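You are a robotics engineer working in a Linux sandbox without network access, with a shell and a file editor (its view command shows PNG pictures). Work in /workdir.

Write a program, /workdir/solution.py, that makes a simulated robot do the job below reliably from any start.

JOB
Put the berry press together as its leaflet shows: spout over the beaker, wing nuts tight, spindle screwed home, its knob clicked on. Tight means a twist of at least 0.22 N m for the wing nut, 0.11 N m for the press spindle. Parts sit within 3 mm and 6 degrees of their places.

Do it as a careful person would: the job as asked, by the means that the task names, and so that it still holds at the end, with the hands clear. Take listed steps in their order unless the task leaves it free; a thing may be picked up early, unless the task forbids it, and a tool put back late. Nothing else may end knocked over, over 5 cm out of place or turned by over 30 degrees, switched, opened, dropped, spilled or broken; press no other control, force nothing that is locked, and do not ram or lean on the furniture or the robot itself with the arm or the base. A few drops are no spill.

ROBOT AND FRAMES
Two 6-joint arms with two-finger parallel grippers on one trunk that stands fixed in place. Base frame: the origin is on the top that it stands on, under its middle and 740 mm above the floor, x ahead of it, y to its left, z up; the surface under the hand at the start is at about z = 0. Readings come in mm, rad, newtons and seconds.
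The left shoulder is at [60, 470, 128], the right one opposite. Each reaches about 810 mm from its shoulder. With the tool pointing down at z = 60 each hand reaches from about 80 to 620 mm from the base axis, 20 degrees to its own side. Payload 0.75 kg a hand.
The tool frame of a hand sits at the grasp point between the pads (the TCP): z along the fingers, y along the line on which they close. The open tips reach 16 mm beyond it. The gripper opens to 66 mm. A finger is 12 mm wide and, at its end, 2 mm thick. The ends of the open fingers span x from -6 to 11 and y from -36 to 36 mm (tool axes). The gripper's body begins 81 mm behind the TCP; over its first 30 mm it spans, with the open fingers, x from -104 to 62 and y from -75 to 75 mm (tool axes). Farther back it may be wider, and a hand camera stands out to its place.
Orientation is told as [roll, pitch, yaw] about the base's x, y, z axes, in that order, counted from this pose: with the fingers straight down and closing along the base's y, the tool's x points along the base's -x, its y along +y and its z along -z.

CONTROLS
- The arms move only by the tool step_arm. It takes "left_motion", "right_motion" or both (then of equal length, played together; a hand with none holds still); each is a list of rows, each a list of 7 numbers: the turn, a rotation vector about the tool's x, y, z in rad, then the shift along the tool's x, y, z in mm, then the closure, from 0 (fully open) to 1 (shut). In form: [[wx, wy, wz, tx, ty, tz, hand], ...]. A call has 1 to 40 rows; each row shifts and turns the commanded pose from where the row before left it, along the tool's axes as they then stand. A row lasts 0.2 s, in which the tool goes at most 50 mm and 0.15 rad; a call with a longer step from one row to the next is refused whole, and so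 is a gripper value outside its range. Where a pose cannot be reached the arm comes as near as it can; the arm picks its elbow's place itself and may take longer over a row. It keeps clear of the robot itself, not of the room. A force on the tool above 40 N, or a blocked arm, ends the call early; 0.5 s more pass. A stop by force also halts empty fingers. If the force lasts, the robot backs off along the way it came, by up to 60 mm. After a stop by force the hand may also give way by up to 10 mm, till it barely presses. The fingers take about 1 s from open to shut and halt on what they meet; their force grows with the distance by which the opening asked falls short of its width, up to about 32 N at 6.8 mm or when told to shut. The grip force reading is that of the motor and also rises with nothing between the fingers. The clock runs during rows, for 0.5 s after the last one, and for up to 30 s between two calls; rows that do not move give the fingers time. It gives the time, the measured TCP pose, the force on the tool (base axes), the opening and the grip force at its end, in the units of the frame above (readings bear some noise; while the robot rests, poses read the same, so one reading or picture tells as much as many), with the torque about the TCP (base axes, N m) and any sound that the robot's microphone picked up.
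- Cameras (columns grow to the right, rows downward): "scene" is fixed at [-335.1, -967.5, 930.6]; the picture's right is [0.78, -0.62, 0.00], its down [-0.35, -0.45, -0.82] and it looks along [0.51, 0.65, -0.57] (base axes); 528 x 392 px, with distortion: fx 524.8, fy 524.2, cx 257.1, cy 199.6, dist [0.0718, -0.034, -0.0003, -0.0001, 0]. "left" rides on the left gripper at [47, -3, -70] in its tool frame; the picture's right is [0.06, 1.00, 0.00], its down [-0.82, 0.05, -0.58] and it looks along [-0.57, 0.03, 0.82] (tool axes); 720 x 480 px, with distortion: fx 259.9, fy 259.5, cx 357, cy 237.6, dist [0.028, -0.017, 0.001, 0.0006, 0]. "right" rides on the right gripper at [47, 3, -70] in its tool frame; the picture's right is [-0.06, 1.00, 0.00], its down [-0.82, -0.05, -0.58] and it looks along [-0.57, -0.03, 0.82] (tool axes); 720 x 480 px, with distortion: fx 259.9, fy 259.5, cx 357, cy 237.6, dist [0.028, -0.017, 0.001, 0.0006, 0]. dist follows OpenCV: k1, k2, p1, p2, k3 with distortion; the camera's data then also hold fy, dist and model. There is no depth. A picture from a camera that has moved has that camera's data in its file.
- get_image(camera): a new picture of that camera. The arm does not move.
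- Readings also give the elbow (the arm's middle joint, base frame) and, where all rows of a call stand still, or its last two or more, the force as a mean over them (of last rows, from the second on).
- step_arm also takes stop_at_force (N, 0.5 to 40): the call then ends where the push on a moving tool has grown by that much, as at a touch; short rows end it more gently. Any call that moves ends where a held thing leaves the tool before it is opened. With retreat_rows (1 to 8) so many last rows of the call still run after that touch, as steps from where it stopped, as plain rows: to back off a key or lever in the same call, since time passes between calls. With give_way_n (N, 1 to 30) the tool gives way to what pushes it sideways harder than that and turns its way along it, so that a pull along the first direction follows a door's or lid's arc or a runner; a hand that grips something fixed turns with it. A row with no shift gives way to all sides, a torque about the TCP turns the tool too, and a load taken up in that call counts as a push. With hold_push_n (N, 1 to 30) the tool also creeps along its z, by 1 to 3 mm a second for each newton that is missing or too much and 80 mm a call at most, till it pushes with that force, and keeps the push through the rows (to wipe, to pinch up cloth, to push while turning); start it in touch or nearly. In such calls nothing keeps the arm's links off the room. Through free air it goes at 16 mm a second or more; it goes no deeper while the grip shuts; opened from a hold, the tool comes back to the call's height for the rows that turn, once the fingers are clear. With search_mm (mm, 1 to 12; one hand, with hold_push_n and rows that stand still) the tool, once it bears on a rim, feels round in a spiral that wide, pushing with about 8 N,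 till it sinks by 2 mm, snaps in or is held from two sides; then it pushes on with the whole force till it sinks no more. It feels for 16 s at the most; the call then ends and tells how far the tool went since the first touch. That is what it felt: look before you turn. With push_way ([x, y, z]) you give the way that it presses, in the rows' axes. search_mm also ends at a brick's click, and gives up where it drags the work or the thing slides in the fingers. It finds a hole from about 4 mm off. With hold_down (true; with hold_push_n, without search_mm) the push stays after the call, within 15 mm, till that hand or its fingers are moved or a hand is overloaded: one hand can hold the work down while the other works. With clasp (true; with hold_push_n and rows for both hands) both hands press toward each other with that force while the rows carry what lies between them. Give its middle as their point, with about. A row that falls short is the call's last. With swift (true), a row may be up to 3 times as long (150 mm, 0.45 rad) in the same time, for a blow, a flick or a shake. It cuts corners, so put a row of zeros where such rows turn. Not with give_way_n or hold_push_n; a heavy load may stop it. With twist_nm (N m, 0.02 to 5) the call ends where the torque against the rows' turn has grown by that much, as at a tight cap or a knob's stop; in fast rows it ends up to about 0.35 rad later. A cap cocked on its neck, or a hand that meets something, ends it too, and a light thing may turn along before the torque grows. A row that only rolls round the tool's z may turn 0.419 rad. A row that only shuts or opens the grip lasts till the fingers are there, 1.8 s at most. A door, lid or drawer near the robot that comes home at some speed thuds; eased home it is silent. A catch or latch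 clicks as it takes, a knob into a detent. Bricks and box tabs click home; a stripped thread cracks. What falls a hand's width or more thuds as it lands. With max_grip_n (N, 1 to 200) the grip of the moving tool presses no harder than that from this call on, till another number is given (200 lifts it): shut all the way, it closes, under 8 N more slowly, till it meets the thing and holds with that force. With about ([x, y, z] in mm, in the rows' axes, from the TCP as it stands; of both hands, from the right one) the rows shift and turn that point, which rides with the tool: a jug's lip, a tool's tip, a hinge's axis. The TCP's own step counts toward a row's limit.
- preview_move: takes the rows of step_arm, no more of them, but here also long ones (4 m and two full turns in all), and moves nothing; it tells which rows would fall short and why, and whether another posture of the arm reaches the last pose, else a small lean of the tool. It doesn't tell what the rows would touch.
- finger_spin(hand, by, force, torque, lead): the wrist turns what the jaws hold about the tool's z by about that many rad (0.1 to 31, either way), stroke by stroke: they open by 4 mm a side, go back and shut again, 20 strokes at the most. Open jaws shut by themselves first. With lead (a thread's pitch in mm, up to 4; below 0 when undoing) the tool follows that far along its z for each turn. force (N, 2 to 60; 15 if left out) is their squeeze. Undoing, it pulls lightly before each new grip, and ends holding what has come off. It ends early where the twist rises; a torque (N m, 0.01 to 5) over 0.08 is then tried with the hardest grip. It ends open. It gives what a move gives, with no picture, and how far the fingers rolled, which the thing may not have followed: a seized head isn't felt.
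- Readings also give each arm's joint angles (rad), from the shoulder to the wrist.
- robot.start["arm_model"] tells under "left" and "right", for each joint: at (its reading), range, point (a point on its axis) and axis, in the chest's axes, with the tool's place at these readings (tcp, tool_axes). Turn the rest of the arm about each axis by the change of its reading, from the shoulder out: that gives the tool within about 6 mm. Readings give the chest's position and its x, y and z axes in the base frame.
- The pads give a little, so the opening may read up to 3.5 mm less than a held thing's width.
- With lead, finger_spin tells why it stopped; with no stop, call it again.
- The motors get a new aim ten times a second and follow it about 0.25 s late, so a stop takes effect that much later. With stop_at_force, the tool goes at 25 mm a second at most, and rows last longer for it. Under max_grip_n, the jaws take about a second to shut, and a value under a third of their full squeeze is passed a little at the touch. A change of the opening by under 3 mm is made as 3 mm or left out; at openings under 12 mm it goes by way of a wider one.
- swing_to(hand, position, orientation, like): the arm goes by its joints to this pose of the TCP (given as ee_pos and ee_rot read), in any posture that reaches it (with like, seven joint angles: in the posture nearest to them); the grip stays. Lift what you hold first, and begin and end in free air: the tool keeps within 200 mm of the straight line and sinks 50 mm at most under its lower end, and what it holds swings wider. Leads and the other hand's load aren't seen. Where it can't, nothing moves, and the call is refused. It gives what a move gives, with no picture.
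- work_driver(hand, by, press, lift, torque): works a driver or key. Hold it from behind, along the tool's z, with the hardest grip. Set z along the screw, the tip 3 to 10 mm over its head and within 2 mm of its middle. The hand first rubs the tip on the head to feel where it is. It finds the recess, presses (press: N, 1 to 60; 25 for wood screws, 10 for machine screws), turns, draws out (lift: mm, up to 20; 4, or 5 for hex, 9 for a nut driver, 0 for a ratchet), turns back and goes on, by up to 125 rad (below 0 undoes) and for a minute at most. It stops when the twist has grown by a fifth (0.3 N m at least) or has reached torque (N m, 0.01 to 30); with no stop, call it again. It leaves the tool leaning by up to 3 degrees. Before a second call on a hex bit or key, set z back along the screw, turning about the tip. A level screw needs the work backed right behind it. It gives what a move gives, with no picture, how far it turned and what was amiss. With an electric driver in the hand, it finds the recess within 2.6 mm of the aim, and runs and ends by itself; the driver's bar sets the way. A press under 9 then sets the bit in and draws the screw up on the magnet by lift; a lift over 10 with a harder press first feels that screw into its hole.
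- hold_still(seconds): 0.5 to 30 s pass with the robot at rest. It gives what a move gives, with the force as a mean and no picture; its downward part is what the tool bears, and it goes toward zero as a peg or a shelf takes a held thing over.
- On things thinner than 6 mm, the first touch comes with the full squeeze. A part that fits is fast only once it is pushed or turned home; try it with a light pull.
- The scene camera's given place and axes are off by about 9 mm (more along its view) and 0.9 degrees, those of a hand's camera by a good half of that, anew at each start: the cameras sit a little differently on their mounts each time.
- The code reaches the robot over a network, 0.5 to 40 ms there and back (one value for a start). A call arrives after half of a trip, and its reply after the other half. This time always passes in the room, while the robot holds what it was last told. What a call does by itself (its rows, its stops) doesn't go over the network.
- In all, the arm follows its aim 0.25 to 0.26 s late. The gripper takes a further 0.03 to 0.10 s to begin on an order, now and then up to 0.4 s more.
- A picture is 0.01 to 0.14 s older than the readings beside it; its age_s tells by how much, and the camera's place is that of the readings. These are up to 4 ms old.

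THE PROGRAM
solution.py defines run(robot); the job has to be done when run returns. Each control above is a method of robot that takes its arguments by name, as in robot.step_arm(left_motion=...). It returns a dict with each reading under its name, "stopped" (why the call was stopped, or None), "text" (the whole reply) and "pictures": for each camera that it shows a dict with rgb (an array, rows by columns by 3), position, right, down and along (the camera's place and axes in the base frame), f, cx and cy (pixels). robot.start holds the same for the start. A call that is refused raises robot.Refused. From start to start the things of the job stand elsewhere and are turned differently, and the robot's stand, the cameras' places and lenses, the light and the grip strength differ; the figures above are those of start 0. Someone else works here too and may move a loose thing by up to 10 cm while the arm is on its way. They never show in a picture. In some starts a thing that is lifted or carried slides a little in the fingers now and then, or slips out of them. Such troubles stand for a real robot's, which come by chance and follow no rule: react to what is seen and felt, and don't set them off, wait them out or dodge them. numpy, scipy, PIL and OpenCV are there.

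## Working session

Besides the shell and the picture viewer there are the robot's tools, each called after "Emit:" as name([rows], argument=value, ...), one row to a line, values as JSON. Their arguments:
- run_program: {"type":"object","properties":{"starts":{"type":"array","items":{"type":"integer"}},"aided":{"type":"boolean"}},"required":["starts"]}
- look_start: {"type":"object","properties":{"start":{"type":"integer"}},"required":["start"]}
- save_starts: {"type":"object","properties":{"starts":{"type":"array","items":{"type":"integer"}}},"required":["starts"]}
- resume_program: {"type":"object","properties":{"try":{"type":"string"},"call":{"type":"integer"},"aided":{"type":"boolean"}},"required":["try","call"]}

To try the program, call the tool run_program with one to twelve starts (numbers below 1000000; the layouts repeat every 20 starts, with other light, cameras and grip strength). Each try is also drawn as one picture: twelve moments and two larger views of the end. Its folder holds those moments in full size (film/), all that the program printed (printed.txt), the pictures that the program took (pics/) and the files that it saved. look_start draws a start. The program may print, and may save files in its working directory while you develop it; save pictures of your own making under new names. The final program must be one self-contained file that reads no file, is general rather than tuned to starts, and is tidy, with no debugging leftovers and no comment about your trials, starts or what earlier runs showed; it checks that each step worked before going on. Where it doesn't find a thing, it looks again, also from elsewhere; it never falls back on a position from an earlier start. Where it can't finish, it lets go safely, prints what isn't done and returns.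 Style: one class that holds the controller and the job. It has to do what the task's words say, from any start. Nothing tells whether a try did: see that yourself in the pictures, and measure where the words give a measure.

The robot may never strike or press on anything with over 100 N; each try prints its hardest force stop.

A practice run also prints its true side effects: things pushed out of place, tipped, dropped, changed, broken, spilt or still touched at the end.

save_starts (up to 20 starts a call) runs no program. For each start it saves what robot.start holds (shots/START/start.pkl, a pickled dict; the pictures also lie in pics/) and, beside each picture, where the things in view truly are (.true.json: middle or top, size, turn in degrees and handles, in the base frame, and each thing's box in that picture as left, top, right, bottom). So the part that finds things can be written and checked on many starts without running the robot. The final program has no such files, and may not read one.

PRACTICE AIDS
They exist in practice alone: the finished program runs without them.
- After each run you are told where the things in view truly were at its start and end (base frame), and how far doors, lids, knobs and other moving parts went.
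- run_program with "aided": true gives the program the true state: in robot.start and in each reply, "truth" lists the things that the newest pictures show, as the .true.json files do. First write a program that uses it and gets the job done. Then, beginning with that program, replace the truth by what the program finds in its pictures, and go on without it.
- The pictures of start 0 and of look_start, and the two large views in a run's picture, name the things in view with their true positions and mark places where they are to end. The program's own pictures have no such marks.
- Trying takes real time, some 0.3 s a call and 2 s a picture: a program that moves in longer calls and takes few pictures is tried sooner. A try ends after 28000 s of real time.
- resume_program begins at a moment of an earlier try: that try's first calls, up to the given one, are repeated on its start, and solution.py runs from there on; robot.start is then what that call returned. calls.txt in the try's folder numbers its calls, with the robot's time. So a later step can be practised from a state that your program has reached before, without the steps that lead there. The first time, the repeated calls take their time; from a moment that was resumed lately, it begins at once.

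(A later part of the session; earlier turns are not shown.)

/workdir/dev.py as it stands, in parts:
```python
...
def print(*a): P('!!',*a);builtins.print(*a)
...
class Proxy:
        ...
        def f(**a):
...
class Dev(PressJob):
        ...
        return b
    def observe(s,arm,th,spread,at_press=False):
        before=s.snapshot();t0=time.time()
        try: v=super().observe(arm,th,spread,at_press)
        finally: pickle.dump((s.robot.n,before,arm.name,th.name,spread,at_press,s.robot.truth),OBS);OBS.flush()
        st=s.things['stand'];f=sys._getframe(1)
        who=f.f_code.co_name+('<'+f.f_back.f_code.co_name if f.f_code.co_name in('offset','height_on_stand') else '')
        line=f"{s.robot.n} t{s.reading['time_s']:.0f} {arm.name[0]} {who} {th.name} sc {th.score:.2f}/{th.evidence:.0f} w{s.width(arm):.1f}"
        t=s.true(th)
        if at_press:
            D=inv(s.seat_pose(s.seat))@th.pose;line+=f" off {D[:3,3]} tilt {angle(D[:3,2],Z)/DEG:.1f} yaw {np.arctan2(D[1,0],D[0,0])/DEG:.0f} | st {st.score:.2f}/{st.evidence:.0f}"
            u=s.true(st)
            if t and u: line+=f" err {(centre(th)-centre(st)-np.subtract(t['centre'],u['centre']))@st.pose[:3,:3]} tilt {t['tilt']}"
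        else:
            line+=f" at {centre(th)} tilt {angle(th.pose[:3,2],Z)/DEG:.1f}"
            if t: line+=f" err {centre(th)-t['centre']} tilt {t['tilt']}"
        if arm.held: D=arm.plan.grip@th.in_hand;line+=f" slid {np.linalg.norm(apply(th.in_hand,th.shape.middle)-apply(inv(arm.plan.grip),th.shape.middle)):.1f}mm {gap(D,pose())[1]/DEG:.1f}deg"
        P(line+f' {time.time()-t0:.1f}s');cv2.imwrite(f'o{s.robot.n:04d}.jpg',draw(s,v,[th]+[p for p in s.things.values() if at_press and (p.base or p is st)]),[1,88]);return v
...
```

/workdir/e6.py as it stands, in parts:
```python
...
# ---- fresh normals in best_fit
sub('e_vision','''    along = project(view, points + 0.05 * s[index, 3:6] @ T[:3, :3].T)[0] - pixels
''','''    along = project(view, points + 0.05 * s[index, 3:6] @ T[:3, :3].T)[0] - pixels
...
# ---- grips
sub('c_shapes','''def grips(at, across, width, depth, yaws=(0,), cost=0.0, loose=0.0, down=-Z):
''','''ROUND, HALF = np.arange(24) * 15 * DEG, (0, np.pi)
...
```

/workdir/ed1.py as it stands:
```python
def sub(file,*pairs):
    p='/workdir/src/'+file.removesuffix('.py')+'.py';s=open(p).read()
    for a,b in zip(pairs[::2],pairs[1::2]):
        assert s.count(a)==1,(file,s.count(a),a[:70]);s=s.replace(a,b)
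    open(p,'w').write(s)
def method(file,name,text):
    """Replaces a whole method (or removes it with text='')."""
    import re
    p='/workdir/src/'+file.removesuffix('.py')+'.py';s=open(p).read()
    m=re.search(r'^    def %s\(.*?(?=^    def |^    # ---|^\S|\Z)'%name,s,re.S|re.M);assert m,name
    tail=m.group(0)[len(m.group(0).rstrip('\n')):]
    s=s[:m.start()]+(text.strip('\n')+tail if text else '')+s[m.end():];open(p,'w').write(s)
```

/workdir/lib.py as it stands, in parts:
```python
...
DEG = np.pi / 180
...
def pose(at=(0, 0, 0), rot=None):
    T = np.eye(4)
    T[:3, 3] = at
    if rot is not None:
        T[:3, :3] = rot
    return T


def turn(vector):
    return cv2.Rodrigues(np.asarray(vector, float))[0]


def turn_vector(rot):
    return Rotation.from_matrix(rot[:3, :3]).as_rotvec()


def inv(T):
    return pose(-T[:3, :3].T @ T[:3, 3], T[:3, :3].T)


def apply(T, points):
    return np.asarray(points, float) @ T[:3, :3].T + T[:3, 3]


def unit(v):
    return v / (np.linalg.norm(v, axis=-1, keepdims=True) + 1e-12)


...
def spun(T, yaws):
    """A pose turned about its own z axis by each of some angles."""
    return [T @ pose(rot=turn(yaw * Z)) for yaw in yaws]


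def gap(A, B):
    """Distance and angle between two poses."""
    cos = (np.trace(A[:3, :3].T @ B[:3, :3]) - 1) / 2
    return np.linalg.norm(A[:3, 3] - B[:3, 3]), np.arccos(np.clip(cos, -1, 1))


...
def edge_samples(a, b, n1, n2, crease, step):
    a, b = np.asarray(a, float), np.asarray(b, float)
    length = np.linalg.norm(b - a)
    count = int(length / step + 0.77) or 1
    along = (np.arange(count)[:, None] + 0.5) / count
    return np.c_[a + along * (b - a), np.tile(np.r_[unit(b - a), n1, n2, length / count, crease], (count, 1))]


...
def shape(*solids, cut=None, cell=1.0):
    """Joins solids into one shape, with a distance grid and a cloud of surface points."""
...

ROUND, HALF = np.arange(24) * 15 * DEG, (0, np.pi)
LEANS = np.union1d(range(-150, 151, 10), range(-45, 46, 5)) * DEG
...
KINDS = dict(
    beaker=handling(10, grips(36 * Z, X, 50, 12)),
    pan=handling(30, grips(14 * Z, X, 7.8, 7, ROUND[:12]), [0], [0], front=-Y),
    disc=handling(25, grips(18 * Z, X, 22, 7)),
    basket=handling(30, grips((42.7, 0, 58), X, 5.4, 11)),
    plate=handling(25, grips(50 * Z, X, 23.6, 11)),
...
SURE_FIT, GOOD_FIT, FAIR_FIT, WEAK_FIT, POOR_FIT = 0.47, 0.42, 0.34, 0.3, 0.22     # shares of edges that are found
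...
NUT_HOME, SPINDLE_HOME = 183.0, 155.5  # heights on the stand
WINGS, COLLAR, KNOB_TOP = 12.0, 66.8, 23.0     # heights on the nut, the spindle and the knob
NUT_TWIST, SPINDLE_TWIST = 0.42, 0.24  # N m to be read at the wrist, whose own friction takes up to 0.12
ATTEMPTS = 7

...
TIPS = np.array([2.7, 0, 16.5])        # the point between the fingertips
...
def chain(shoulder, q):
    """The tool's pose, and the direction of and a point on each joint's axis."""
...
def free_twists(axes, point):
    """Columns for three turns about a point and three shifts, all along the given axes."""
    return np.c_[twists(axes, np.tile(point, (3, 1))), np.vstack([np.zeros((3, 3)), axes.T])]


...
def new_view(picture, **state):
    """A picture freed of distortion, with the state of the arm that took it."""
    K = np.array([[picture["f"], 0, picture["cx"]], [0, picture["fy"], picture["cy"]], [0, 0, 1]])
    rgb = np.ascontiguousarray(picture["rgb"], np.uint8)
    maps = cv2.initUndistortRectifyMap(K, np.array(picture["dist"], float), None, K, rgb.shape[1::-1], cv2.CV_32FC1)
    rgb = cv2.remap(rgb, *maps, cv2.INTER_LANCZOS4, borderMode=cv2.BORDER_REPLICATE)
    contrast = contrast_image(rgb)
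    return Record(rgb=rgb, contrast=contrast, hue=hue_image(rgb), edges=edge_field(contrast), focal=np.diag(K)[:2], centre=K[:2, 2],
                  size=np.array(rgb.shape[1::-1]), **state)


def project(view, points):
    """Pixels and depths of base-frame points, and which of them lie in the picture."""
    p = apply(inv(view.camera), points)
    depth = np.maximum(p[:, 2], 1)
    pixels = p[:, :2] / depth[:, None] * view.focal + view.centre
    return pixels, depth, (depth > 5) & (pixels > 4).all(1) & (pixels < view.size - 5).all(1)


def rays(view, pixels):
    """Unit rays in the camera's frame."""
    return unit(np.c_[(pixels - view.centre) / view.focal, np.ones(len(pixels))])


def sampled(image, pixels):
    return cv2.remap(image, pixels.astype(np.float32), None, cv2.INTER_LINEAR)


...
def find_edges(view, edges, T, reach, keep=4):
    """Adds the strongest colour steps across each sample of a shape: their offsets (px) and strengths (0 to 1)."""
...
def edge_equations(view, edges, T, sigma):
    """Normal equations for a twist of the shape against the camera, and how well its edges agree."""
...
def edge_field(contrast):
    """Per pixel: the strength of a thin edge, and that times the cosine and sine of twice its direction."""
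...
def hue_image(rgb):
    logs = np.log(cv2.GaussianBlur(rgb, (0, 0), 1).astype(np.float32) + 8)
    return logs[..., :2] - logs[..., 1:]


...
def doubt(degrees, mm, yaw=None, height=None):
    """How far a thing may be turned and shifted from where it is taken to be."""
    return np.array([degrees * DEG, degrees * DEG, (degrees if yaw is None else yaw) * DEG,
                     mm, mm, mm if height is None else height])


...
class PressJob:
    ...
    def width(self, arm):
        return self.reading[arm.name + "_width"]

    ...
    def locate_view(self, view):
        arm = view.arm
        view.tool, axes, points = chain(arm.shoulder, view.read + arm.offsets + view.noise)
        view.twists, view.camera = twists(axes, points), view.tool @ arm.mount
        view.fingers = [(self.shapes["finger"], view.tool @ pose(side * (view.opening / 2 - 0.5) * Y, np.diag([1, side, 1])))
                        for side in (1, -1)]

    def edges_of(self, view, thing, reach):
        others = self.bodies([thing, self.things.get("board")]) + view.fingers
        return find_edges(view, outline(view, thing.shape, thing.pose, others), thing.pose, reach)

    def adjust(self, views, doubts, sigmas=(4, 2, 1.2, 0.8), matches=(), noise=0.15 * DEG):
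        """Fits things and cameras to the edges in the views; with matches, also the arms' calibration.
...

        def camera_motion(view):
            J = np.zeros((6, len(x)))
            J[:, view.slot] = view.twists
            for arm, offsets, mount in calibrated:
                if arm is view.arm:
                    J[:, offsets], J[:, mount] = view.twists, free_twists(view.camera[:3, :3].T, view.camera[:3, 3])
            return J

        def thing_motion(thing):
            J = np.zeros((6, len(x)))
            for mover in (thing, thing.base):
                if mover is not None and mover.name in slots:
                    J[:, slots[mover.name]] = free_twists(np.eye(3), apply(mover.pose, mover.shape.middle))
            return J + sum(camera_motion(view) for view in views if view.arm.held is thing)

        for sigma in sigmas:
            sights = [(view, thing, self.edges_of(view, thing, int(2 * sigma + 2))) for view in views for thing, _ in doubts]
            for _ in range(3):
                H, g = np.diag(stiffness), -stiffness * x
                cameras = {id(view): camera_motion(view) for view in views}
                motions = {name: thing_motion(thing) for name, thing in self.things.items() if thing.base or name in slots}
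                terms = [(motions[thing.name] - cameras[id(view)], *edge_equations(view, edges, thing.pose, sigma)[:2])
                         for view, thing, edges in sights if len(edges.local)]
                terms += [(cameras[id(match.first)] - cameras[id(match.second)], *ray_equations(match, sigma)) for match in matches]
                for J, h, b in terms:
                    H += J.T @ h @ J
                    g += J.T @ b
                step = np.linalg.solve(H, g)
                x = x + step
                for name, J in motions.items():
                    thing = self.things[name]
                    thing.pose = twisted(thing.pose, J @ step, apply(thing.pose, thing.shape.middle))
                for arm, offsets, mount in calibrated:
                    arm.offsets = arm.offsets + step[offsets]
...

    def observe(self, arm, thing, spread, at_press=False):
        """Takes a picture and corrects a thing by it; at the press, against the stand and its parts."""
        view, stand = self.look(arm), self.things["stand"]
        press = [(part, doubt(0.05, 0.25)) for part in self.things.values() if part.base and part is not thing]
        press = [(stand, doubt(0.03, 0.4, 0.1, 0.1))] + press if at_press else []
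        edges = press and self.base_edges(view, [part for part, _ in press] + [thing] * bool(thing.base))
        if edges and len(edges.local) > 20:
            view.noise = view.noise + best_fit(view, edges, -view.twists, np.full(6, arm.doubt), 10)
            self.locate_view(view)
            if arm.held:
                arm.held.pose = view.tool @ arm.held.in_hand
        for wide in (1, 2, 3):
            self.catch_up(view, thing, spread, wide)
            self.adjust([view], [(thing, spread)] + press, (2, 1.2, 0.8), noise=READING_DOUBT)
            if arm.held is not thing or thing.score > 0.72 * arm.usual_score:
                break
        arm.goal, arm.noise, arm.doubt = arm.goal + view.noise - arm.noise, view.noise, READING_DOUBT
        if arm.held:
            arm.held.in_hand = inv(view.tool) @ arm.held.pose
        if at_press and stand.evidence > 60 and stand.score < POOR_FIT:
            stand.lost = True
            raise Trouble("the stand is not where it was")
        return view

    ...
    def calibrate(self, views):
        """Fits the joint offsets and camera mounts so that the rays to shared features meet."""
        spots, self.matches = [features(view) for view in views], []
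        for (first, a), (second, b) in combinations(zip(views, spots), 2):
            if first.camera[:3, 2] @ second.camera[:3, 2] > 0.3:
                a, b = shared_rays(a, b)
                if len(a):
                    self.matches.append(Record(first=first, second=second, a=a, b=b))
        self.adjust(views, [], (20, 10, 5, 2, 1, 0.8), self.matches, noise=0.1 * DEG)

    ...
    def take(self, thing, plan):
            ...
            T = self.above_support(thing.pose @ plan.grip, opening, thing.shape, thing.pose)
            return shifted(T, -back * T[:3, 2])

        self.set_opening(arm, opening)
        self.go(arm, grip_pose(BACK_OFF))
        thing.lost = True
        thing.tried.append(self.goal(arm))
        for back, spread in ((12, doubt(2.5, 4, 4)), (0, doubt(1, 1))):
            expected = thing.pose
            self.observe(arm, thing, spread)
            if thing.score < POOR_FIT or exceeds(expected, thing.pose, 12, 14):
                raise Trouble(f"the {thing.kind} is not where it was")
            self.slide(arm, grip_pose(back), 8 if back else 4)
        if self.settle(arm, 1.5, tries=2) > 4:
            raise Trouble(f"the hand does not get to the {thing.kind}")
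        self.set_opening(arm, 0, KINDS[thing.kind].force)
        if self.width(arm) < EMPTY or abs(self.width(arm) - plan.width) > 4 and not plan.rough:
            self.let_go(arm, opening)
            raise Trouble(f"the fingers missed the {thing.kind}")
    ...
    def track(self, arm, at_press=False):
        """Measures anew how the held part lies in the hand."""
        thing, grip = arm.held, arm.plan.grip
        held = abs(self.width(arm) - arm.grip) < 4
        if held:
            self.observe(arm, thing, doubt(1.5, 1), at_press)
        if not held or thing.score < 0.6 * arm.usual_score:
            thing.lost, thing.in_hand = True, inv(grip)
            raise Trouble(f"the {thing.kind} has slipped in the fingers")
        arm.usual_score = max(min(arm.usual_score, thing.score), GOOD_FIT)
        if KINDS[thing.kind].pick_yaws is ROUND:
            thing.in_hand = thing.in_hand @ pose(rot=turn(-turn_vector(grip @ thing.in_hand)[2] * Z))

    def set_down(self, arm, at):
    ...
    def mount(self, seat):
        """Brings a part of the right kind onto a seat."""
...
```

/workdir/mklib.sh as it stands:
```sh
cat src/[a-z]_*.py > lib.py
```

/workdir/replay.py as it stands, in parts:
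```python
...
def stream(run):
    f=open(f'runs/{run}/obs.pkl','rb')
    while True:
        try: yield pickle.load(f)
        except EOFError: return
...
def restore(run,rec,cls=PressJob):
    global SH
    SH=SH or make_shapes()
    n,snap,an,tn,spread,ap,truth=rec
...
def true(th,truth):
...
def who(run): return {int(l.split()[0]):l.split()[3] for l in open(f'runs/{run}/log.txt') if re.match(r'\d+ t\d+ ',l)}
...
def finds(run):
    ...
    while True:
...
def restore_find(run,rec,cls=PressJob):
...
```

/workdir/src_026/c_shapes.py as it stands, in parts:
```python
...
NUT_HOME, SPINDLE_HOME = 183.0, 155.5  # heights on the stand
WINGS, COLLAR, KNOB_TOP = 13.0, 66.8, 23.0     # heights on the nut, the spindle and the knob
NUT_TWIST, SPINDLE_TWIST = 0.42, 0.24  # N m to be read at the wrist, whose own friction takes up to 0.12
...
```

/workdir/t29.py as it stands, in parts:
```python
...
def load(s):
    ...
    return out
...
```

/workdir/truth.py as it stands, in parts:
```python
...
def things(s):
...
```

```bash
cd /workdir && cat > t56.py <<'E'
import os;os.environ['OMP_NUM_THREADS']='1'
from replay import *
from scipy.optimize import least_squares
np.set_printoptions(precision=2)
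def one(run):
    rec=next(finds(run));job,th,views,a=restore_find(run,rec);job.calibrate(views);out=run
    ix={id(v):i for i,v in enumerate(views)};M=[(ix[id(m.first)],ix[id(m.second)],m.a[:,:2]/m.a[:,2:],m.b[:,:2]/m.b[:,2:]) for m in job.matches]
    I=np.concatenate([np.full(len(m[2]),m[0]) for m in M]);J=np.concatenate([np.full(len(m[2]),m[1]) for m in M]);A=np.vstack([m[2] for m in M]);B=np.vstack([m[3] for m in M])
    side=np.array([int(v.arm.name=='right') for v in views])
    for lens in (0,1):
        sp=np.r_[np.tile(np.r_[[3*DEG]*6,[.5*DEG]*3,[5]*3,np.array([.02,.02,.02,.02])*(lens or 1e-5)],2),np.full(6*len(views),.1*DEG)]
        def res(y):
            x=y*sp;C=[]
            for i,v in enumerate(views):
                p=x[16*side[i]:];C.append(chain(v.arm.shoulder,v.read+v.arm.offsets+p[:6]+x[32+6*i:38+6*i])[0]@v.arm.mount@pose(p[9:12],turn(p[6:9])))
            C=np.array(C);L=np.array([x[12:16],x[28:32]])[side]
            def ray(U,K):
                l=L[K];u=(U-l[:,1:3])/(1+l[:,:1]);u=u*(1-l[:,3:]*(u*u).sum(1,keepdims=True));return np.einsum('nij,nj->ni',C[K,:3,:3],unit(np.c_[u,np.ones(len(u))]))
            a,b=ray(A,I),ray(B,J);base=C[I,:3,3]-C[J,:3,3]
            e=(np.cross(a,b)*base).sum(1)*260/np.linalg.norm(np.c_[np.cross(base,a),np.cross(base,b)],axis=1)
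            res.e=e;return np.r_[np.sign(e)*np.sqrt(np.log1p((e/.4)**2))*1.5,y]
        r=least_squares(res,np.zeros(len(sp)),max_nfev=12);x=r.x*sp;sd=np.sqrt(np.diag(np.linalg.inv(r.jac.T@r.jac)))*sp;res(r.x)
        out+=f"\n  lens {lens} cost {r.cost:.0f} med {np.median(abs(res.e)):.3f}"
        for k,arm in enumerate(job.arms):
            p=x[16*k:];out+=f" | mount {(arm.mount@pose(p[9:12]))[:3,3]}"+(f" f% cx cy k1% {p[12:16]*[100,260,260,100]} sd {sd[16*k+12:16*k+16]*[100,260,260,100]}" if lens else '')
    return out
from multiprocessing import Pool
with Pool(2) as p:
    for r in p.imap(one,['028_start38','028_start34','028_start35','028_start36','027_start40','027_start42']): print(r,flush=True)
E
python3 t56.py
```

```text
028_start38
  lens 0 cost 2212 med 0.172 | mount [ 48.25  -2.41 -83.4 ] | mount [ 38.82   0.23 -60.08]
  lens 1 cost 2184 med 0.169 | mount [ 49.45  -3.18 -85.65] f% cx cy k1% [ 0.7  -0.96 -0.15  0.3 ] sd [0.12 0.16 0.21 0.06] | mount [ 39.78  -0.79 -61.48] f% cx cy k1% [ 0.52 -1.1  -0.    0.04] sd [0.19 0.23 0.35 0.08]
028_start34
  lens 0 cost 2073 med 0.170 | mount [ 48.39  -1.01 -77.81] | mount [ 49.11   4.18 -73.48]
  lens 1 cost 2058 med 0.168 | mount [ 49.1   -1.56 -79.4 ] f% cx cy k1% [ 0.36 -0.6   0.21  0.11] sd [0.14 0.15 0.24 0.06] | mount [ 49.33   3.49 -72.42] f% cx cy k1% [ 0.12 -0.67 -0.66  0.03] sd [0.13 0.17 0.3  0.06]
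028_start35
  lens 0 cost 1493 med 0.139 | mount [ 43.17  -3.12 -65.24] | mount [ 52.02   4.72 -69.55]
  lens 1 cost 1473 med 0.136 | mount [ 44.38  -3.96 -66.02] f% cx cy k1% [ 0.4  -0.91 -0.27  0.11] sd [0.14 0.17 0.25 0.06] | mount [ 52.61   4.18 -70.73] f% cx cy k1% [ 0.4  -0.49  0.21  0.16] sd [0.17 0.19 0.39 0.07]
028_start36
  lens 0 cost 1772 med 0.163 | mount [ 40.91  -0.36 -67.  ] | mount [ 46.98   6.56 -72.64]
  lens 1 cost 1752 med 0.161 | mount [ 41.96  -1.33 -67.33] f% cx cy k1% [ 0.29 -0.92 -0.48  0.03] sd [0.11 0.18 0.24 0.05] | mount [ 46.95   5.69 -72.88] f% cx cy k1% [ 0.21 -0.82  0.    0.05] sd [0.16 0.19 0.32 0.06]
027_start40
  lens 0 cost 2086 med 0.172 | mount [ 46.13  -0.86 -69.2 ] | mount [ 52.26   7.2  -71.4 ]
  lens 1 cost 2068 med 0.168 | mount [ 46.8   -1.52 -69.57] f% cx cy k1% [ 0.2  -0.75 -0.61  0.01] sd [0.13 0.17 0.22 0.06] | mount [ 53.53   6.81 -73.76] f% cx cy k1% [ 0.74 -0.54  0.41  0.14] sd [0.19 0.18 0.35 0.07]
027_start42
  lens 0 cost 1930 med 0.147 | mount [ 49.36  -6.88 -74.4 ] | mount [ 42.36  -0.33 -72.63]
  lens 1 cost 1902 med 0.145 | mount [ 49.61  -7.52 -74.59] f% cx cy k1% [ 0.01 -0.85 -0.42  0.02] sd [0.1  0.14 0.2  0.05] | mount [ 42.98  -1.02 -73.79] f% cx cy k1% [ 0.31 -0.68  0.    0.07] sd [0.13 0.17 0.26 0.06]
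```

```bash
cd /workdir && cat > t57.py <<'E'
import os;os.environ['OMP_NUM_THREADS']='1'
from replay import *
run='028_start35'
rec=next(finds(run));job,th,views,a=restore_find(run,rec)
V=[v for v in views if v.arm.name=='left']
m=np.mean([v.rgb for v in V],0)[...,::-1];e=np.mean([v.edges[...,0] for v in V],0)
x0,y0,k=130,150,4
im=cv2.resize((255*(m[y0:y0+200,x0:x0+200]/255)**.6).astype(np.uint8),None,fx=k,fy=k,interpolation=cv2.INTER_CUBIC)
ie=cv2.resize((np.clip(e[y0:y0+200,x0:x0+200]*400,0,255)).astype(np.uint8),None,fx=k,fy=k,interpolation=cv2.INTER_NEAREST);ie=cv2.cvtColor(ie,cv2.COLOR_GRAY2BGR)
v=V[0];o=v.opening/2;print(o)
for line in ([(-16,-o,-35),(-2,-o,16.5),(8,-o,16.5),(19,-o,-35)],[(8,-o,16.5),(8,-o-2.5,16.5),(19,-o-21,-35)]):
    px=project(v,apply(v.tool,line))[0];q=((px-[x0,y0]+.5)*k).astype(int);cv2.polylines(ie,[q],False,(0,0,255),1,cv2.LINE_AA)
cv2.imwrite('v/a.png',np.hstack([im,ie]))
E
python3 t57.py
```

```text
33.0
```

View /workdir/v/a.png

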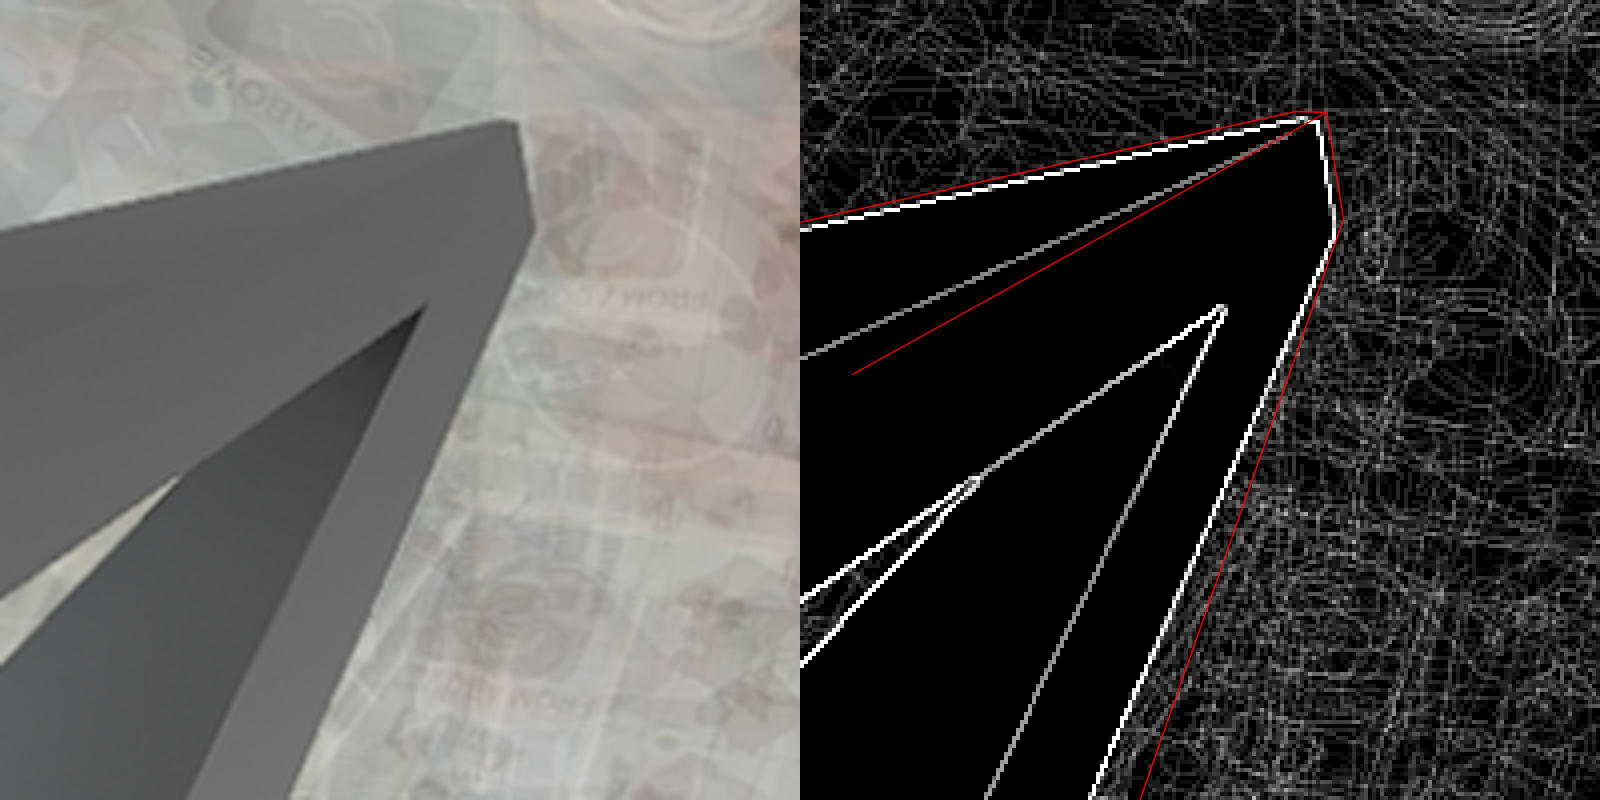

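```bash
cd /workdir && python3 - <<'E'
from ed1 import *
sub('e_vision','''    return Record(rgb=rgb, contrast=contrast, hue=hue_image(rgb), edges=edge_field(contrast), focal=np.diag(K)[:2], centre=K[:2, 2],
                  size=np.array(rgb.shape[1::-1]), **state)''','''    return Record(rgb=rgb, contrast=contrast, hue=hue_image(rgb), edges=edge_field(contrast), focal=np.diag(K)[:2],
                  centre=K[:2, 2] - 0.5, size=np.array(rgb.shape[1::-1]), **state)''')
E
sh mklib.sh; cat > t58.py <<'E'
import os;os.environ['OMP_NUM_THREADS']='1'
from replay import *
np.set_printoptions(precision=2)
LINES=[((7,0.3,16),(-1,0.3,16)),((-2.5,0.3,13),(-8,0.3,-12)),((8.3,3.3,14),(13.5,13,-12))]
def one(run):
    rec=next(finds(run));job,th,views,a=restore_find(run,rec);job.calibrate(views);out=[]
    last=restore(run,next(stream(run)))[0] if os.path.getsize(f'runs/{run}/obs.pkl') else job
    for arm,arm2 in zip(job.arms,last.arms):
        V=[v for v in views if v.arm is arm];o=np.mean([v.opening for v in V])/2;e=np.mean([v.edges[...,0] for v in V],0)
        v=Record(**vars(V[0]));v.camera=arm.mount;L=[]
        for s in (1,-1):
            for a,b in LINES:
                P=np.linspace(a,b,30)+[0,o,0];P[:,1]*=s;px=project(v,P)[0];n=unit(px[-1]-px[0])@[[0,1],[-1,0]]
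                t=np.arange(-14,14.1,.5);f=sampled(cv2.GaussianBlur(e,(0,0),.7),px[:,None]+t[:,None]*n)
                best=max(((f[np.arange(30),np.linspace(i,j,30).round().astype(int)].sum(),i,j) for i in range(len(t)) for j in range(len(t))))
                px=px+t[np.linspace(*best[1:],30).round().astype(int)][:,None]*n;offs=[]
                for w in V:
                    tt=np.arange(-3,3.01,.25);c=cv2.remap(w.contrast,(px[:,None]+tt[:,None]*n).astype(np.float32),None,cv2.INTER_CUBIC);g=np.linalg.norm(c[:,4:]-c[:,:-4],axis=2)**4;offs.append((g*tt[2:-2]).sum(1)/g.sum(1))
                px=px+np.median(offs,0)[:,None]*n;L.append((s,rays(v,px[[3,26]]*0+np.polyval(np.polyfit(np.arange(30),px,1),np.array([[0],[29]]))),best[0]/30))
        out.append((run,arm.name,arm.mount,arm2.mount,o,L))
    return out
from multiprocessing import Pool
runs=[r.split('/')[1] for r in sorted(glob.glob('runs/*/finds.pkl'))];print(runs)
with Pool(2) as p: D=sum(p.map(one,runs),[])
pickle.dump(D,open('jaws.pkl','wb'))
E
time python3 t58.py; cat > t59.py <<'E'
from replay import *
from scipy.optimize import least_squares
np.set_printoptions(precision=2)
D=pickle.load(open('jaws.pkl','rb'))
L0=np.array([((7,0.3,16),(-1,0.3,16)),((-2.5,0.3,13),(-8,0.3,-12)),((8.3,3.3,14),(13.5,13,-12))],float)
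sp=np.tile([.08*DEG]*3+[1.2]*3,len(D))
def res(y):
    L=L0+y[:18].reshape(3,2,3);x=(y[18:]*sp).reshape(-1,6);r=[]
    for d,p in zip(D,x):
        C=d[2]@pose(p[3:],turn(p[:3]))
        for k,(s,R,_) in enumerate(d[5]):
            P=apply(inv(C),(L[k%3]+[0,d[4],0])*[1,s,1]);r+=list(R@unit(np.cross(*P))*260)
    res.r=np.array(r);return np.r_[res.r/.2,y[:18]/2,y[18:]]
r=least_squares(res,np.zeros(18+len(sp)),loss='soft_l1',f_scale=2);res(r.x);print(L0+r.x[:18].reshape(3,2,3),'rms px',res.r.std())
x=(r.x[18:]*sp).reshape(-1,6);A=[];B=[]
for d,p,e in zip(D,x,res.r.reshape(len(D),-1)):
    C=d[2]@pose(p[3:],turn(p[:3]));tip=apply(inv(C),TIPS);A.append(apply(d[2],tip)-TIPS);B.append(apply(d[3],tip)-TIPS)
    print(d[0],d[1][0],C[:3,3],'sift',A[-1],'used',B[-1],f'{e.std():.2f} {min(l[2] for l in d[5]):.2f}')
print(np.mean(A,0),np.std(A,0),np.mean(B,0),np.std(B,0))
E
OMP_NUM_THREADS=1 python3 t59.py
```

```text
['026_start22', '026_start28', '026_start29', '026_start30', '027_start31', '027_start40', '027_start42', '027_start47', '028_start32', '028_start34', '028_start35', '028_start36', '028_start37', '028_start38', '028_start39']
[[[  7.04  -0.29  15.47]
  [ -0.93  -0.48  15.05]]

 [[ -2.07  -0.12  12.81]
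  [-10.42   2.16 -11.09]]

 [[  8.9    2.46  13.77]
  [ 14.07  13.48 -11.68]]] rms px 0.10629379614151155
026_start22 l [ 39.6   -2.28 -66.25] sift [-0.49  0.29  0.34] used [-0.17  1.24 -3.19] 0.12 0.30
026_start22 r [ 50.57   3.01 -77.13] sift [0.1  0.22 1.24] used [ 0.18  0.18 -3.02] 0.09 0.31
026_start28 l [ 41.4   -3.69 -63.42] sift [-0.15 -0.28  0.24] used [-0.12  0.52 -1.7 ] 0.11 0.30
026_start28 r [ 50.31  10.96 -74.97] sift [ 0.18 -0.03 -0.54] used [-0.01  0.51 -3.35] 0.05 0.33
026_start29 l [ 49.37   0.09 -66.38] sift [ 0.14 -0.05  0.91] used [ 0.05  0.38 -0.26] 0.11 0.30
026_start29 r [ 51.45   5.01 -80.31] sift [0.15 0.19 0.36] used [-0.18  0.63 -1.31] 0.09 0.32
026_start30 l [ 53.63  -4.12 -72.49] sift [-0.29 -0.3   0.49] used [-0.04  0.51 -3.19] 0.08 0.30
026_start30 r [ 43.64   2.46 -71.47] sift [ 0.63  0.04 -1.49] used [ 0.08  0.38 -3.39] 0.11 0.27
027_start31 l [ 48.27  -4.97 -80.1 ] sift [ 0.37  0.17 -0.28] used [-0.01  0.67 -1.25] 0.08 0.30
027_start31 r [ 49.07   0.14 -75.51] sift [ 0.53 -0.14 -1.16] used [ 0.31  0.1  -3.82] 0.09 0.32
027_start40 l [ 46.42  -1.14 -67.99] sift [-0.16 -0.32 -0.24] used [ 0.16  0.49 -3.09] 0.08 0.24
027_start40 r [ 52.23   6.81 -71.74] sift [ 0.26 -0.09  2.11] used [ 0.33  0.35 -2.24] 0.12 0.32
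027_start42 l [ 49.84  -7.52 -73.47] sift [-0.25  0.2  -0.23] used [-0.1   1.13 -3.7 ] 0.07 0.31
027_start42 r [ 42.52  -1.23 -71.37] sift [-0.04  0.41 -0.19] used [ 0.18  0.25 -3.79] 0.10 0.35
027_start47 l [ 46.27  -7.25 -56.85] sift [ 0.23 -0.27  0.5 ] used [-0.03  0.22  1.35] 0.10 0.30
027_start47 r [ 58.49   2.09 -76.7 ] sift [ 0.25 -0.17  1.62] used [0.06 0.61 0.67] 0.17 0.32
028_start32 l [ 39.89   2.6  -64.38] sift [-0.08 -0.66 -0.53] used [-0.08 -0.66 -0.53] 0.13 0.31
028_start32 r [ 41.14   1.58 -65.58] sift [-0.22  0.11  0.31] used [-0.22  0.11  0.31] 0.12 0.30
028_start34 l [ 48.69  -1.17 -76.26] sift [-0.28 -0.63 -0.82] used [ 0.23  0.51 -3.37] 0.07 0.32
028_start34 r [ 48.88   3.43 -72.7 ] sift [0.34 0.23 0.29] used [ 0.24  0.28 -3.08] 0.08 0.30
028_start35 l [ 43.6   -3.35 -63.34] sift [-0.14 -0.34 -1.35] used [-0.14  0.45 -2.31] 0.09 0.33
028_start35 r [ 51.93   4.52 -69.51] sift [0.19 0.03 1.24] used [ 0.32  0.4  -1.07] 0.08 0.33
028_start36 l [ 41.24  -0.61 -66.28] sift [-0.14 -0.27 -0.14] used [-0.    0.44 -1.79] 0.12 0.33
028_start36 r [ 46.63   5.74 -70.29] sift [ 0.07  0.39 -0.92] used [-0.13  0.4  -3.16] 0.08 0.34
028_start37 l [ 53.32  -4.46 -70.58] sift [-0.45 -0.4   0.22] used [ 0.05  0.35 -1.25] 0.04 0.33
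028_start37 r [ 48.55   0.13 -70.61] sift [0.5  0.17 0.55] used [ 0.04  0.32 -2.1 ] 0.13 0.31
028_start38 l [ 48.96  -2.04 -80.61] sift [-0.83 -0.73 -1.24] used [ 0.1   0.69 -6.59] 0.12 0.32
028_start38 r [ 38.57   0.15 -56.11] sift [ 0.18 -0.3  -3.38] used [-0.21  0.13 -5.48] 0.14 0.30
028_start39 l [ 45.02   0.08 -66.25] sift [-0.39 -0.06 -0.45] used [-0.26  0.75 -3.34] 0.09 0.33
028_start39 r [ 52.26   5.27 -74.3 ] sift [0.09 0.01 1.45] used [ 0.08  0.41 -2.94] 0.08 0.32
[ 0.01 -0.09 -0.04] [0.33 0.3  1.08] [ 0.02  0.42 -2.4 ] [0.16 0.32 1.69]
real	1m24.767s
user	2m32.740s
sys	0m6.784s
```

```bash
cd /workdir && cp lib.py lib_old.py && cat > e9.py <<'E'
from ed1 import *
sub('c_shapes','''ROUND, HALF = ''','''def jaw_edges(opening):
    """Samples along those edges of both fingers that the hand's camera always sees against the background."""
    lines = np.array([((7.04, -0.29, 15.47), (-0.93, -0.48, 15.05)), ((-2.07, -0.12, 12.81), (-10.42, 2.16, -11.09)),
                      ((8.9, 2.46, 13.77), (14.07, 13.48, -11.68))]) + opening / 2 * Y
    s = np.vstack([edge_samples(*line * [1, side, 1], Z, Z, True, 1.5) for line in lines for side in (1, -1)])
    return Record(local=s[:, :3], tangents=s[:, 3:6], weight=np.ones(len(s)))


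ROUND, HALF = ''')
sub('h_see','''        def camera_motion(view):
            J = np.zeros((6, len(x)))
            J[:, view.slot] = view.twists
            for arm, offsets, mount in calibrated:
                if arm is view.arm:
                    J[:, offsets], J[:, mount] = view.twists, free_twists(view.camera[:3, :3].T, view.camera[:3, 3])
            return J
''','''        def camera_motion(view, joints=1):
            J = np.zeros((6, len(x)))
            J[:, view.slot] = joints * view.twists
            for arm, offsets, mount in calibrated:
                if arm is view.arm:
                    J[:, offsets], J[:, mount] = J[:, view.slot], free_twists(view.camera[:3, :3].T, view.camera[:3, 3])
            return J
''','''            sights = [(view, thing, self.edges_of(view, thing, int(2 * sigma + 2))) for view in views for thing, _ in doubts]
''','''            reach = int(2 * sigma + 2)
            sights = [(view, thing, self.edges_of(view, thing, reach)) for view in views for thing, _ in doubts]
            jaws = [(view, find_edges(view, jaw_edges(view.opening), view.tool, reach)) for view in views if matches and sigma <= 5]
''','''                for J, h, b in terms:
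''','''                terms += [(-camera_motion(view, 0), *edge_equations(view, edges, view.tool, sigma)[:2]) for view, edges in jaws]
                for J, h, b in terms:
''')
sub('i_find','''so that the rays to shared features meet."""''','''so that the rays to shared features meet, and the
        fingers are where the pictures show them."""''','(20, 10, 5, 2, 1, 0.8)','(20, 10, 7, 5, 3, 2, 1, 0.8)')
E
python3 e9.py && sh mklib.sh && cat > t60.py <<'E'
import os;os.environ['OMP_NUM_THREADS']='1'
from replay import *
import lib_old,lib,dev0
np.set_printoptions(precision=1)
def one(run):
    out=run[-7:];S=int(run.split('start')[1]);truth=dev0.true_things(S%20);res=[]
    for cls in (lib_old.PressJob,lib.PressJob):
        R=list(finds(run));n0=R[0][0];rec=[r for r in R if r[0]==n0][-1];job,th,views,a=restore_find(run,rec,cls)
        for arm in job.arms:
            p=json.load(open(f'runs/{run}/pics/000_{arm.name}.json'));arm.offsets=np.zeros(6);arm.mount[:3,3]=[47.2,-2.84*arm.side,-70]
        for v in views: v.noise=np.zeros(6);job.locate_view(v)
        job.calibrate(views);m1=[a.mount[:3,3].copy() for a in job.arms]
        found=[(t,doubt(2,2)) for t in job.things.values() if t.pose is not None and t.kind!='leaflet']
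        job.adjust(views,[(t,doubt(4,5)) for t,_ in found],(5,3,2,1.2,.8),noise=1e-6);s1=np.mean([t.score for t,_ in found])
        job.adjust(views,found,(2,1.2,.8),job.matches,noise=.1*DEG);s2=np.mean([t.score for t,_ in found])
        E=np.array([centre(t)-true(t,truth)['centre'] for t,_ in found if true(t,truth)])
        out+=f" | {s1:.3f} {s2:.3f} err {E.mean(0)} sd {E.std(0)} dz {np.array([a.mount[2,3]-m[2] for a,m in zip(job.arms,m1)])}";res.append([s1,s2,*abs(E.mean(0)),*E.std(0)])
    return out,res
from multiprocessing import Pool
runs=[r.split('/')[1] for r in sorted(glob.glob('runs/*/finds.pkl'))][::-1];A=[]
with Pool(2) as p:
    for r,res in p.imap(one,runs): print(r,flush=True);A.append(res)
print(np.mean(A,0).round(3).tolist())
E
time python3 t60.py
```

```text
start39 | 0.634 0.672 err [-2.8 -3.6  1.8] sd [1.2 0.6 0.5] dz [-2.  -3.5] | 0.636 0.669 err [-2.6 -3.8  1.3] sd [1.2 0.6 0.5] dz [-0.  -0.1]
start38 | 0.548 0.612 err [-6.6  2.2  0.7] sd [1.3 0.6 1.1] dz [-5.9 -2. ] | 0.541 0.605 err [-6.4  1.8 -1. ] sd [1.1 0.6 1. ] dz [-0.1 -0. ]
start37 | 0.618 0.647 err [-0.4  1.7 -1. ] sd [0.7 0.6 0.4] dz [-0.7 -1.9] | 0.620 0.647 err [-0.3  1.7 -1.1] sd [0.6 0.6 0.4] dz [-0. -0.]
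start36 | 0.656 0.663 err [0.1 3.5 0.8] sd [1.9 1.3 0.5] dz [-0.7 -0.9] | 0.655 0.662 err [0.2 3.6 0.3] sd [1.9 1.3 0.5] dz [ 0.  -0.1]
start35 | 0.642 0.651 err [-4.8 -0.2  0.4] sd [1.6 0.9 0.5] dz [ 0.1 -1. ] | 0.640 0.650 err [-4.6 -0.4  0.1] sd [1.7 1.  0.5] dz [-0. -0.]
start34 | 0.621 0.634 err [-3.7  1.1  1.5] sd [0.6 0.4 0.5] dz [-1.9 -2. ] | 0.621 0.632 err [-3.4  0.9  0.9] sd [0.5 0.4 0.5] dz [-0. -0.]
start32 | 0.635 0.643 err [ 1.  -0.  -0.6] sd [0.6 0.6 0.5] dz [0.7 0.2] | 0.633 0.645 err [ 1.1 -0.1 -0.7] sd [0.6 0.6 0.5] dz [ 0. -0.]
start47 | 0.602 0.610 err [-1.   2.6  1.1] sd [3.8 1.8 1.4] dz [1.9 0.5] | 0.603 0.612 err [-1.2  2.6  1.7] sd [3.8 1.8 1.4] dz [ 0. -0.]
start42 | 0.610 0.641 err [ 2.7 -1.6  1. ] sd [1.1 0.5 0.7] dz [-2.7 -2.8] | 0.608 0.639 err [ 3.  -1.8  0.2] sd [1.  0.5 0.7] dz [-0.1 -0. ]
start40 | 0.610 0.628 err [1.8 0.  0.2] sd [0.6 0.4 0.5] dz [-1.6 -3.2] | 0.613 0.627 err [ 2.2 -0.4  0.1] sd [0.6 0.3 0.5] dz [ 0.  -0.1]
start31 | 0.608 0.632 err [ 2.2 -0.7  0.6] sd [1.3 0.6 0.7] dz [-0.1 -1.8] | 0.605 0.630 err [ 2.4 -0.5  0.1] sd [1.4 0.6 0.7] dz [-0. -0.]
start30 | 0.571 0.596 err [-0.9 -0.8  2. ] sd [1.1 0.6 1. ] dz [-2.9 -1.5] | 0.570 0.595 err [-0.6 -0.7  1.2] sd [1.  0.5 1. ] dz [-0. -0.]
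start29 | 0.645 0.656 err [11.1  1.   0.3] sd [1.4 0.5 0.8] dz [ 0.2 -1.1] | 0.646 0.655 err [11.1  1.   0.4] sd [1.3 0.5 0.8] dz [-0. -0.]
start28 | 0.607 0.634 err [3.4 0.2 1. ] sd [1.8 0.8 0.6] dz [-1.  -1.6] | 0.609 0.631 err [3.7 0.3 0.5] sd [1.7 0.8 0.6] dz [-0. -0.]
start22 | 0.590 0.616 err [ 3.9 -1.7  0.4] sd [1.2 0.6 0.5] dz [-3.1 -3.3] | 0.595 0.614 err [ 4.2 -1.8  0.1] sd [1.1 0.5 0.4] dz [-0.  -0.1]
[[0.613, 0.636, 3.091, 1.382, 0.896, 1.348, 0.726, 0.673], [0.613, 0.634, 3.132, 1.422, 0.63, 1.291, 0.704, 0.664]]
real	5m47.973s
user	11m2.467s
sys	0m3.235s
```

```bash
cd /workdir && cat > e10.py <<'E'
from ed1 import *
sub('h_see','''    def observe(self, arm, thing, spread, at_press=False):
        """Takes a picture and corrects a thing by it; at the press, against the stand and its parts."""''','''    def observe(self, arm, thing, spread, at_press=False, least=0.0):
        """Takes a picture and corrects a thing by it; at the press, against the stand and its parts.
        It searches more widely while the thing's score stays below the least that is expected."""''',
'''            if arm.held is not thing or thing.score > 0.72 * arm.usual_score:
''','''            if thing.score >= least:
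''')
sub('j_job','''            self.observe(arm, thing, spread)
''','''            self.observe(arm, thing, spread, least=SURE_FIT)
''','''self.observe(arm, thing, doubt(1.5, 1), at_press)''','''self.observe(arm, thing, doubt(1.5, 1), at_press, 0.72 * arm.usual_score)''')
sub('c_shapes','ATTEMPTS = 7','ATTEMPTS = 10','WINGS, COLLAR, KNOB_TOP = 12.0','WINGS, COLLAR, KNOB_TOP = 13.0')
s=open('dev.py').read()
s=s.replace('def observe(s,arm,th,spread,at_press=False):','def observe(s,arm,th,spread,at_press=False,least=0):').replace('super().observe(arm,th,spread,at_press)','super().observe(arm,th,spread,at_press,least)')
open('dev.py','w').write(s)
E
python3 e10.py && sh mklib.sh && grep -B1 "not where it was" runs/028*/log.txt | grep take | cut -c1-170; cat > t61.py <<'E'
import os;os.environ['OMP_NUM_THREADS']='1'
from replay import *
def one(run):
    W=who(run);out=[]
    for rec in stream(run):
        if W.get(rec[0])!='take': continue
        job,arm,th=restore(run,rec);job.observe(arm,th,rec[4],rec[5]);A,s=th.pose,th.score
        if s>=SURE_FIT: continue
        job,arm,th=restore(run,rec);E=th.pose;t0=time.time();job.observe(arm,th,rec[4],rec[5],SURE_FIT);t=true(th,rec[6])
        out.append(f"{run[-2:]} {rec[0]} {th.kind} {s:.2f}->{th.score:.2f} moved {gap(A,th.pose)[0]:.1f} {gap(A,th.pose)[1]/DEG:.1f} total {gap(E,th.pose)[0]:.1f} {gap(E,th.pose)[1]/DEG:.1f} err {centre(th)-t['centre'] if t else None} {time.time()-t0:.0f}s")
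    return '\n'.join(out)
from multiprocessing import Pool
with Pool(2) as p:
    for r in p.imap(one,['028_start38','028_start35','028_start37','028_start39','027_start40','028_start34']): print(r,flush=True)
E
python3 t61.py
```

```text
runs/028_start35/log.txt-427 t1077 l take spindle sc 0.11/156 w45.4 at [348.  403.5  19.4] tilt 80.6 err [ 3.  -7.5 -2.6] tilt 80 1.4s
runs/028_start35/log.txt-517 t1292 l take knob sc 0.08/140 w65.8 at [ 170.2 -128.4   14. ] tilt 14.2 err [ 68.2 -47.4   2. ] tilt 0 1.3s
runs/028_start37/log.txt-436 t1077 l take spindle sc 0.20/143 w44.6 at [472.5 325.6  16.9] tilt 87.1 err [-18.5  -2.4  -2.1] tilt 84 1.3s
runs/028_start38/log.txt-584 t1665 l take spindle sc 0.13/140 w27.2 at [287.7 281.1  18.4] tilt 79.2 err [11.7  2.1 -3.6] tilt 80 1.1s
runs/028_start39/log.txt-141 t330 r take basket sc 0.08/383 w21.8 at [ 358.3 -213.4   43.5] tilt 6.0 err [78.3 -0.4 -0.5] tilt 0 1.5s
38 151 disc 0.32->0.72 moved 6.4 3.8 total 5.8 2.1 err [-3.3  1.9  0.5] 1s
38 153 disc 0.29->0.33 moved 6.5 3.2 total 6.4 6.2 err [-5.  -2.4 -4.8] 2s
38 175 basket 0.42->0.42 moved 0.2 4.5 total 1.5 12.9 err [-6.3  3.1  1. ] 1s
38 177 basket 0.36->0.37 moved 0.7 5.7 total 0.6 6.2 err [-6.3  2.6  0.8] 1s
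38 210 basket 0.44->0.44 moved 0.1 3.0 total 1.4 4.6 err [-4.8  2.4 -0.1] 2s
38 212 basket 0.40->0.41 moved 0.2 0.8 total 1.6 1.5 err [-4.9  2.8  1.1] 1s
38 584 spindle 0.13->0.24 moved 11.4 22.8 total 16.7 20.1 err [-6.9 -6.9 -6.3] 1s
38 596 spindle 0.45->0.45 moved 2.5 6.3 total 5.2 6.1 err [-6.8  3.7 -2.3] 1s
38 598 spindle 0.46->0.47 moved 1.4 0.7 total 3.7 1.2 err [-6.8  4.8  2.2] 0s
38 677 knob 0.46->0.45 moved 2.4 15.3 total 3.1 23.1 err [-6.6  3.2  0.6] 1s
38 679 knob 0.44->0.44 moved 0.1 0.5 total 0.8 1.0 err [-6.8  3.6  1.5] 1s
35 135 basket 0.45->0.45 moved 0.1 0.9 total 0.6 1.7 err [-3.5 -1.1  1.3] 1s
35 427 spindle 0.10->0.51 moved 1.4 28.8 total 6.1 24.0 err [-8.1 -2.4  1.1] 1s
35 517 knob 0.07->0.12 moved 28.9 22.3 total 28.6 27.0 err [ 63.4 -37.8  31. ] 1s
37 136 basket 0.46->0.46 moved 0.1 0.9 total 1.1 1.2 err [-1.   0.4 -0.3] 1s
37 436 spindle 0.21->0.33 moved 12.4 25.8 total 13.8 30.4 err [-8.5  1.1 10.1] 1s
37 475 spindle 0.43->0.43 moved 0.3 27.9 total 0.8 26.3 err [-2.3  2.3 -0.9] 1s
37 477 spindle 0.46->0.46 moved 0.0 2.8 total 0.8 3.6 err [-1.9  2.6 -0.8] 1s
39 141 basket 0.08->0.07 moved 9.2 11.7 total 10.0 6.3 err [71.6 -4.1  3. ] 1s
39 155 basket 0.43->0.43 moved 0.1 3.2 total 0.9 1.4 err [-2.6 -2.9  2.2] 1s
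39 415 spindle 0.45->0.45 moved 0.1 0.7 total 3.9 2.0 err [-0.  -4.8  2.1] 1s
39 417 spindle 0.42->0.42 moved 0.1 3.1 total 1.2 3.3 err [ 0.3 -5.6  3. ] 1s
39 436 spindle 0.43->0.44 moved 0.0 1.2 total 1.8 2.2 err [-1.6 -4.5  3.3] 1s
40 126 pan 0.46->0.46 moved 0.0 0.8 total 0.6 0.7 err [-1.8  1.  -0.2] 1s
40 177 basket 0.44->0.45 moved 0.3 1.1 total 2.0 1.3 err [ 1.4 -2.2  1.2] 1s
40 442 spindle 0.10->0.14 moved 6.3 7.3 total 7.5 12.2 err [-19.9   3.6  -3.9] 1s
40 454 spindle 0.44->0.44 moved 0.1 15.1 total 2.5 14.2 err [ 0.5  2.  -0.7] 1s
40 456 spindle 0.40->0.39 moved 0.1 1.5 total 1.1 2.1 err [-0.   2.5 -0.5] 1s
34 130 basket 0.45->0.49 moved 0.2 3.5 total 2.5 13.5 err [-3.9  1.1  4.3] 1s
34 132 basket 0.45->0.46 moved 0.0 1.5 total 0.6 3.3 err [-3.8  1.5  3.6] 1s
34 411 spindle 0.46->0.47 moved 0.1 1.6 total 0.7 2.1 err [-3.9 -0.6  2.1] 1s
34 490 knob 0.47->0.54 moved 1.0 6.2 total 2.3 4.9 err [-2.2  1.1  1.9] 0s
```

```bash
cd /workdir && python3 - <<'E'
from ed1 import *
sub('h_see','''        for wide in (1, 2, 3):
''','''        expected = thing.pose
        for wide in (1, 2, 3):
''','''        arm.goal, arm.noise, arm.doubt =''','''        if KINDS[thing.kind].pick_yaws is ROUND:
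            thing.pose = spun(thing.pose, [-turn_vector(inv(expected) @ thing.pose)[2]])[0]
        arm.goal, arm.noise, arm.doubt =''')
sub('j_job','''        thing, grip = arm.held, arm.plan.grip
        held = abs(self.width(arm) - arm.grip) < 4
''','''        thing, held = arm.held, abs(self.width(arm) - arm.grip) < 4
''','True, inv(grip)','True, inv(arm.plan.grip)','''        if KINDS[thing.kind].pick_yaws is ROUND:
            thing.in_hand = thing.in_hand @ pose(rot=turn(-turn_vector(grip @ thing.in_hand)[2] * Z))
''','')
E
sh mklib.sh; cat > t62.py <<'E'
from replay import *
for run in ['028_start35','028_start37','028_start38','027_start40','028_start34','028_start36','027_start31','027_start42']:
    W=who(run);last=None;out=run
    for rec in stream(run):
        t=[t for t in rec[6] or [] if t['name']=='press spindle']
        if t:
            c=np.array(t[0]['centre'])
            if c[2]>30: break
            if last is None or abs(c-last).max()>1.5: out+=f" | {rec[0]} {W.get(rec[0])} {rec[3]} {c} (prev seen {prev if last is not None else ''})";last=c
            prev=rec[0]
    print(out)
E
python3 t62.py
```

```text
028_start35 | 49 take other nut [357. 393.  21.] (prev seen ) | 57 track other nut [345. 411.  22.] (prev seen 51)
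028_start37 | 49 take beaker [472. 321.  24.] (prev seen ) | 276 track nut [471. 322.  22.] (prev seen 274) | 306 height_on_stand<tighten_nut nut [490. 328.  19.] (prev seen 295)
028_start38 | 84 take beaker [298. 277.  21.] (prev seen ) | 90 track beaker [276. 279.  22.] (prev seen 86)
027_start40 | 59 take nut [349. 249.  21.] (prev seen ) | 66 track nut [371. 248.  22.] (prev seen 61)
028_start34 | 49 take beaker [389. 257.  19.] (prev seen ) | 55 track beaker [384. 258.  19.] (prev seen 51)
028_start36 | 49 take beaker [476. 159.  21.] (prev seen ) | 255 height_on_stand<tighten_nut other nut [476. 161.  20.] (prev seen 244)
027_start31 | 49 take nut [373. 466.  21.] (prev seen ) | 73 track beaker [370. 464.  21.] (prev seen 69)
027_start42 | 49 take beaker [327. 328.  19.] (prev seen )
```

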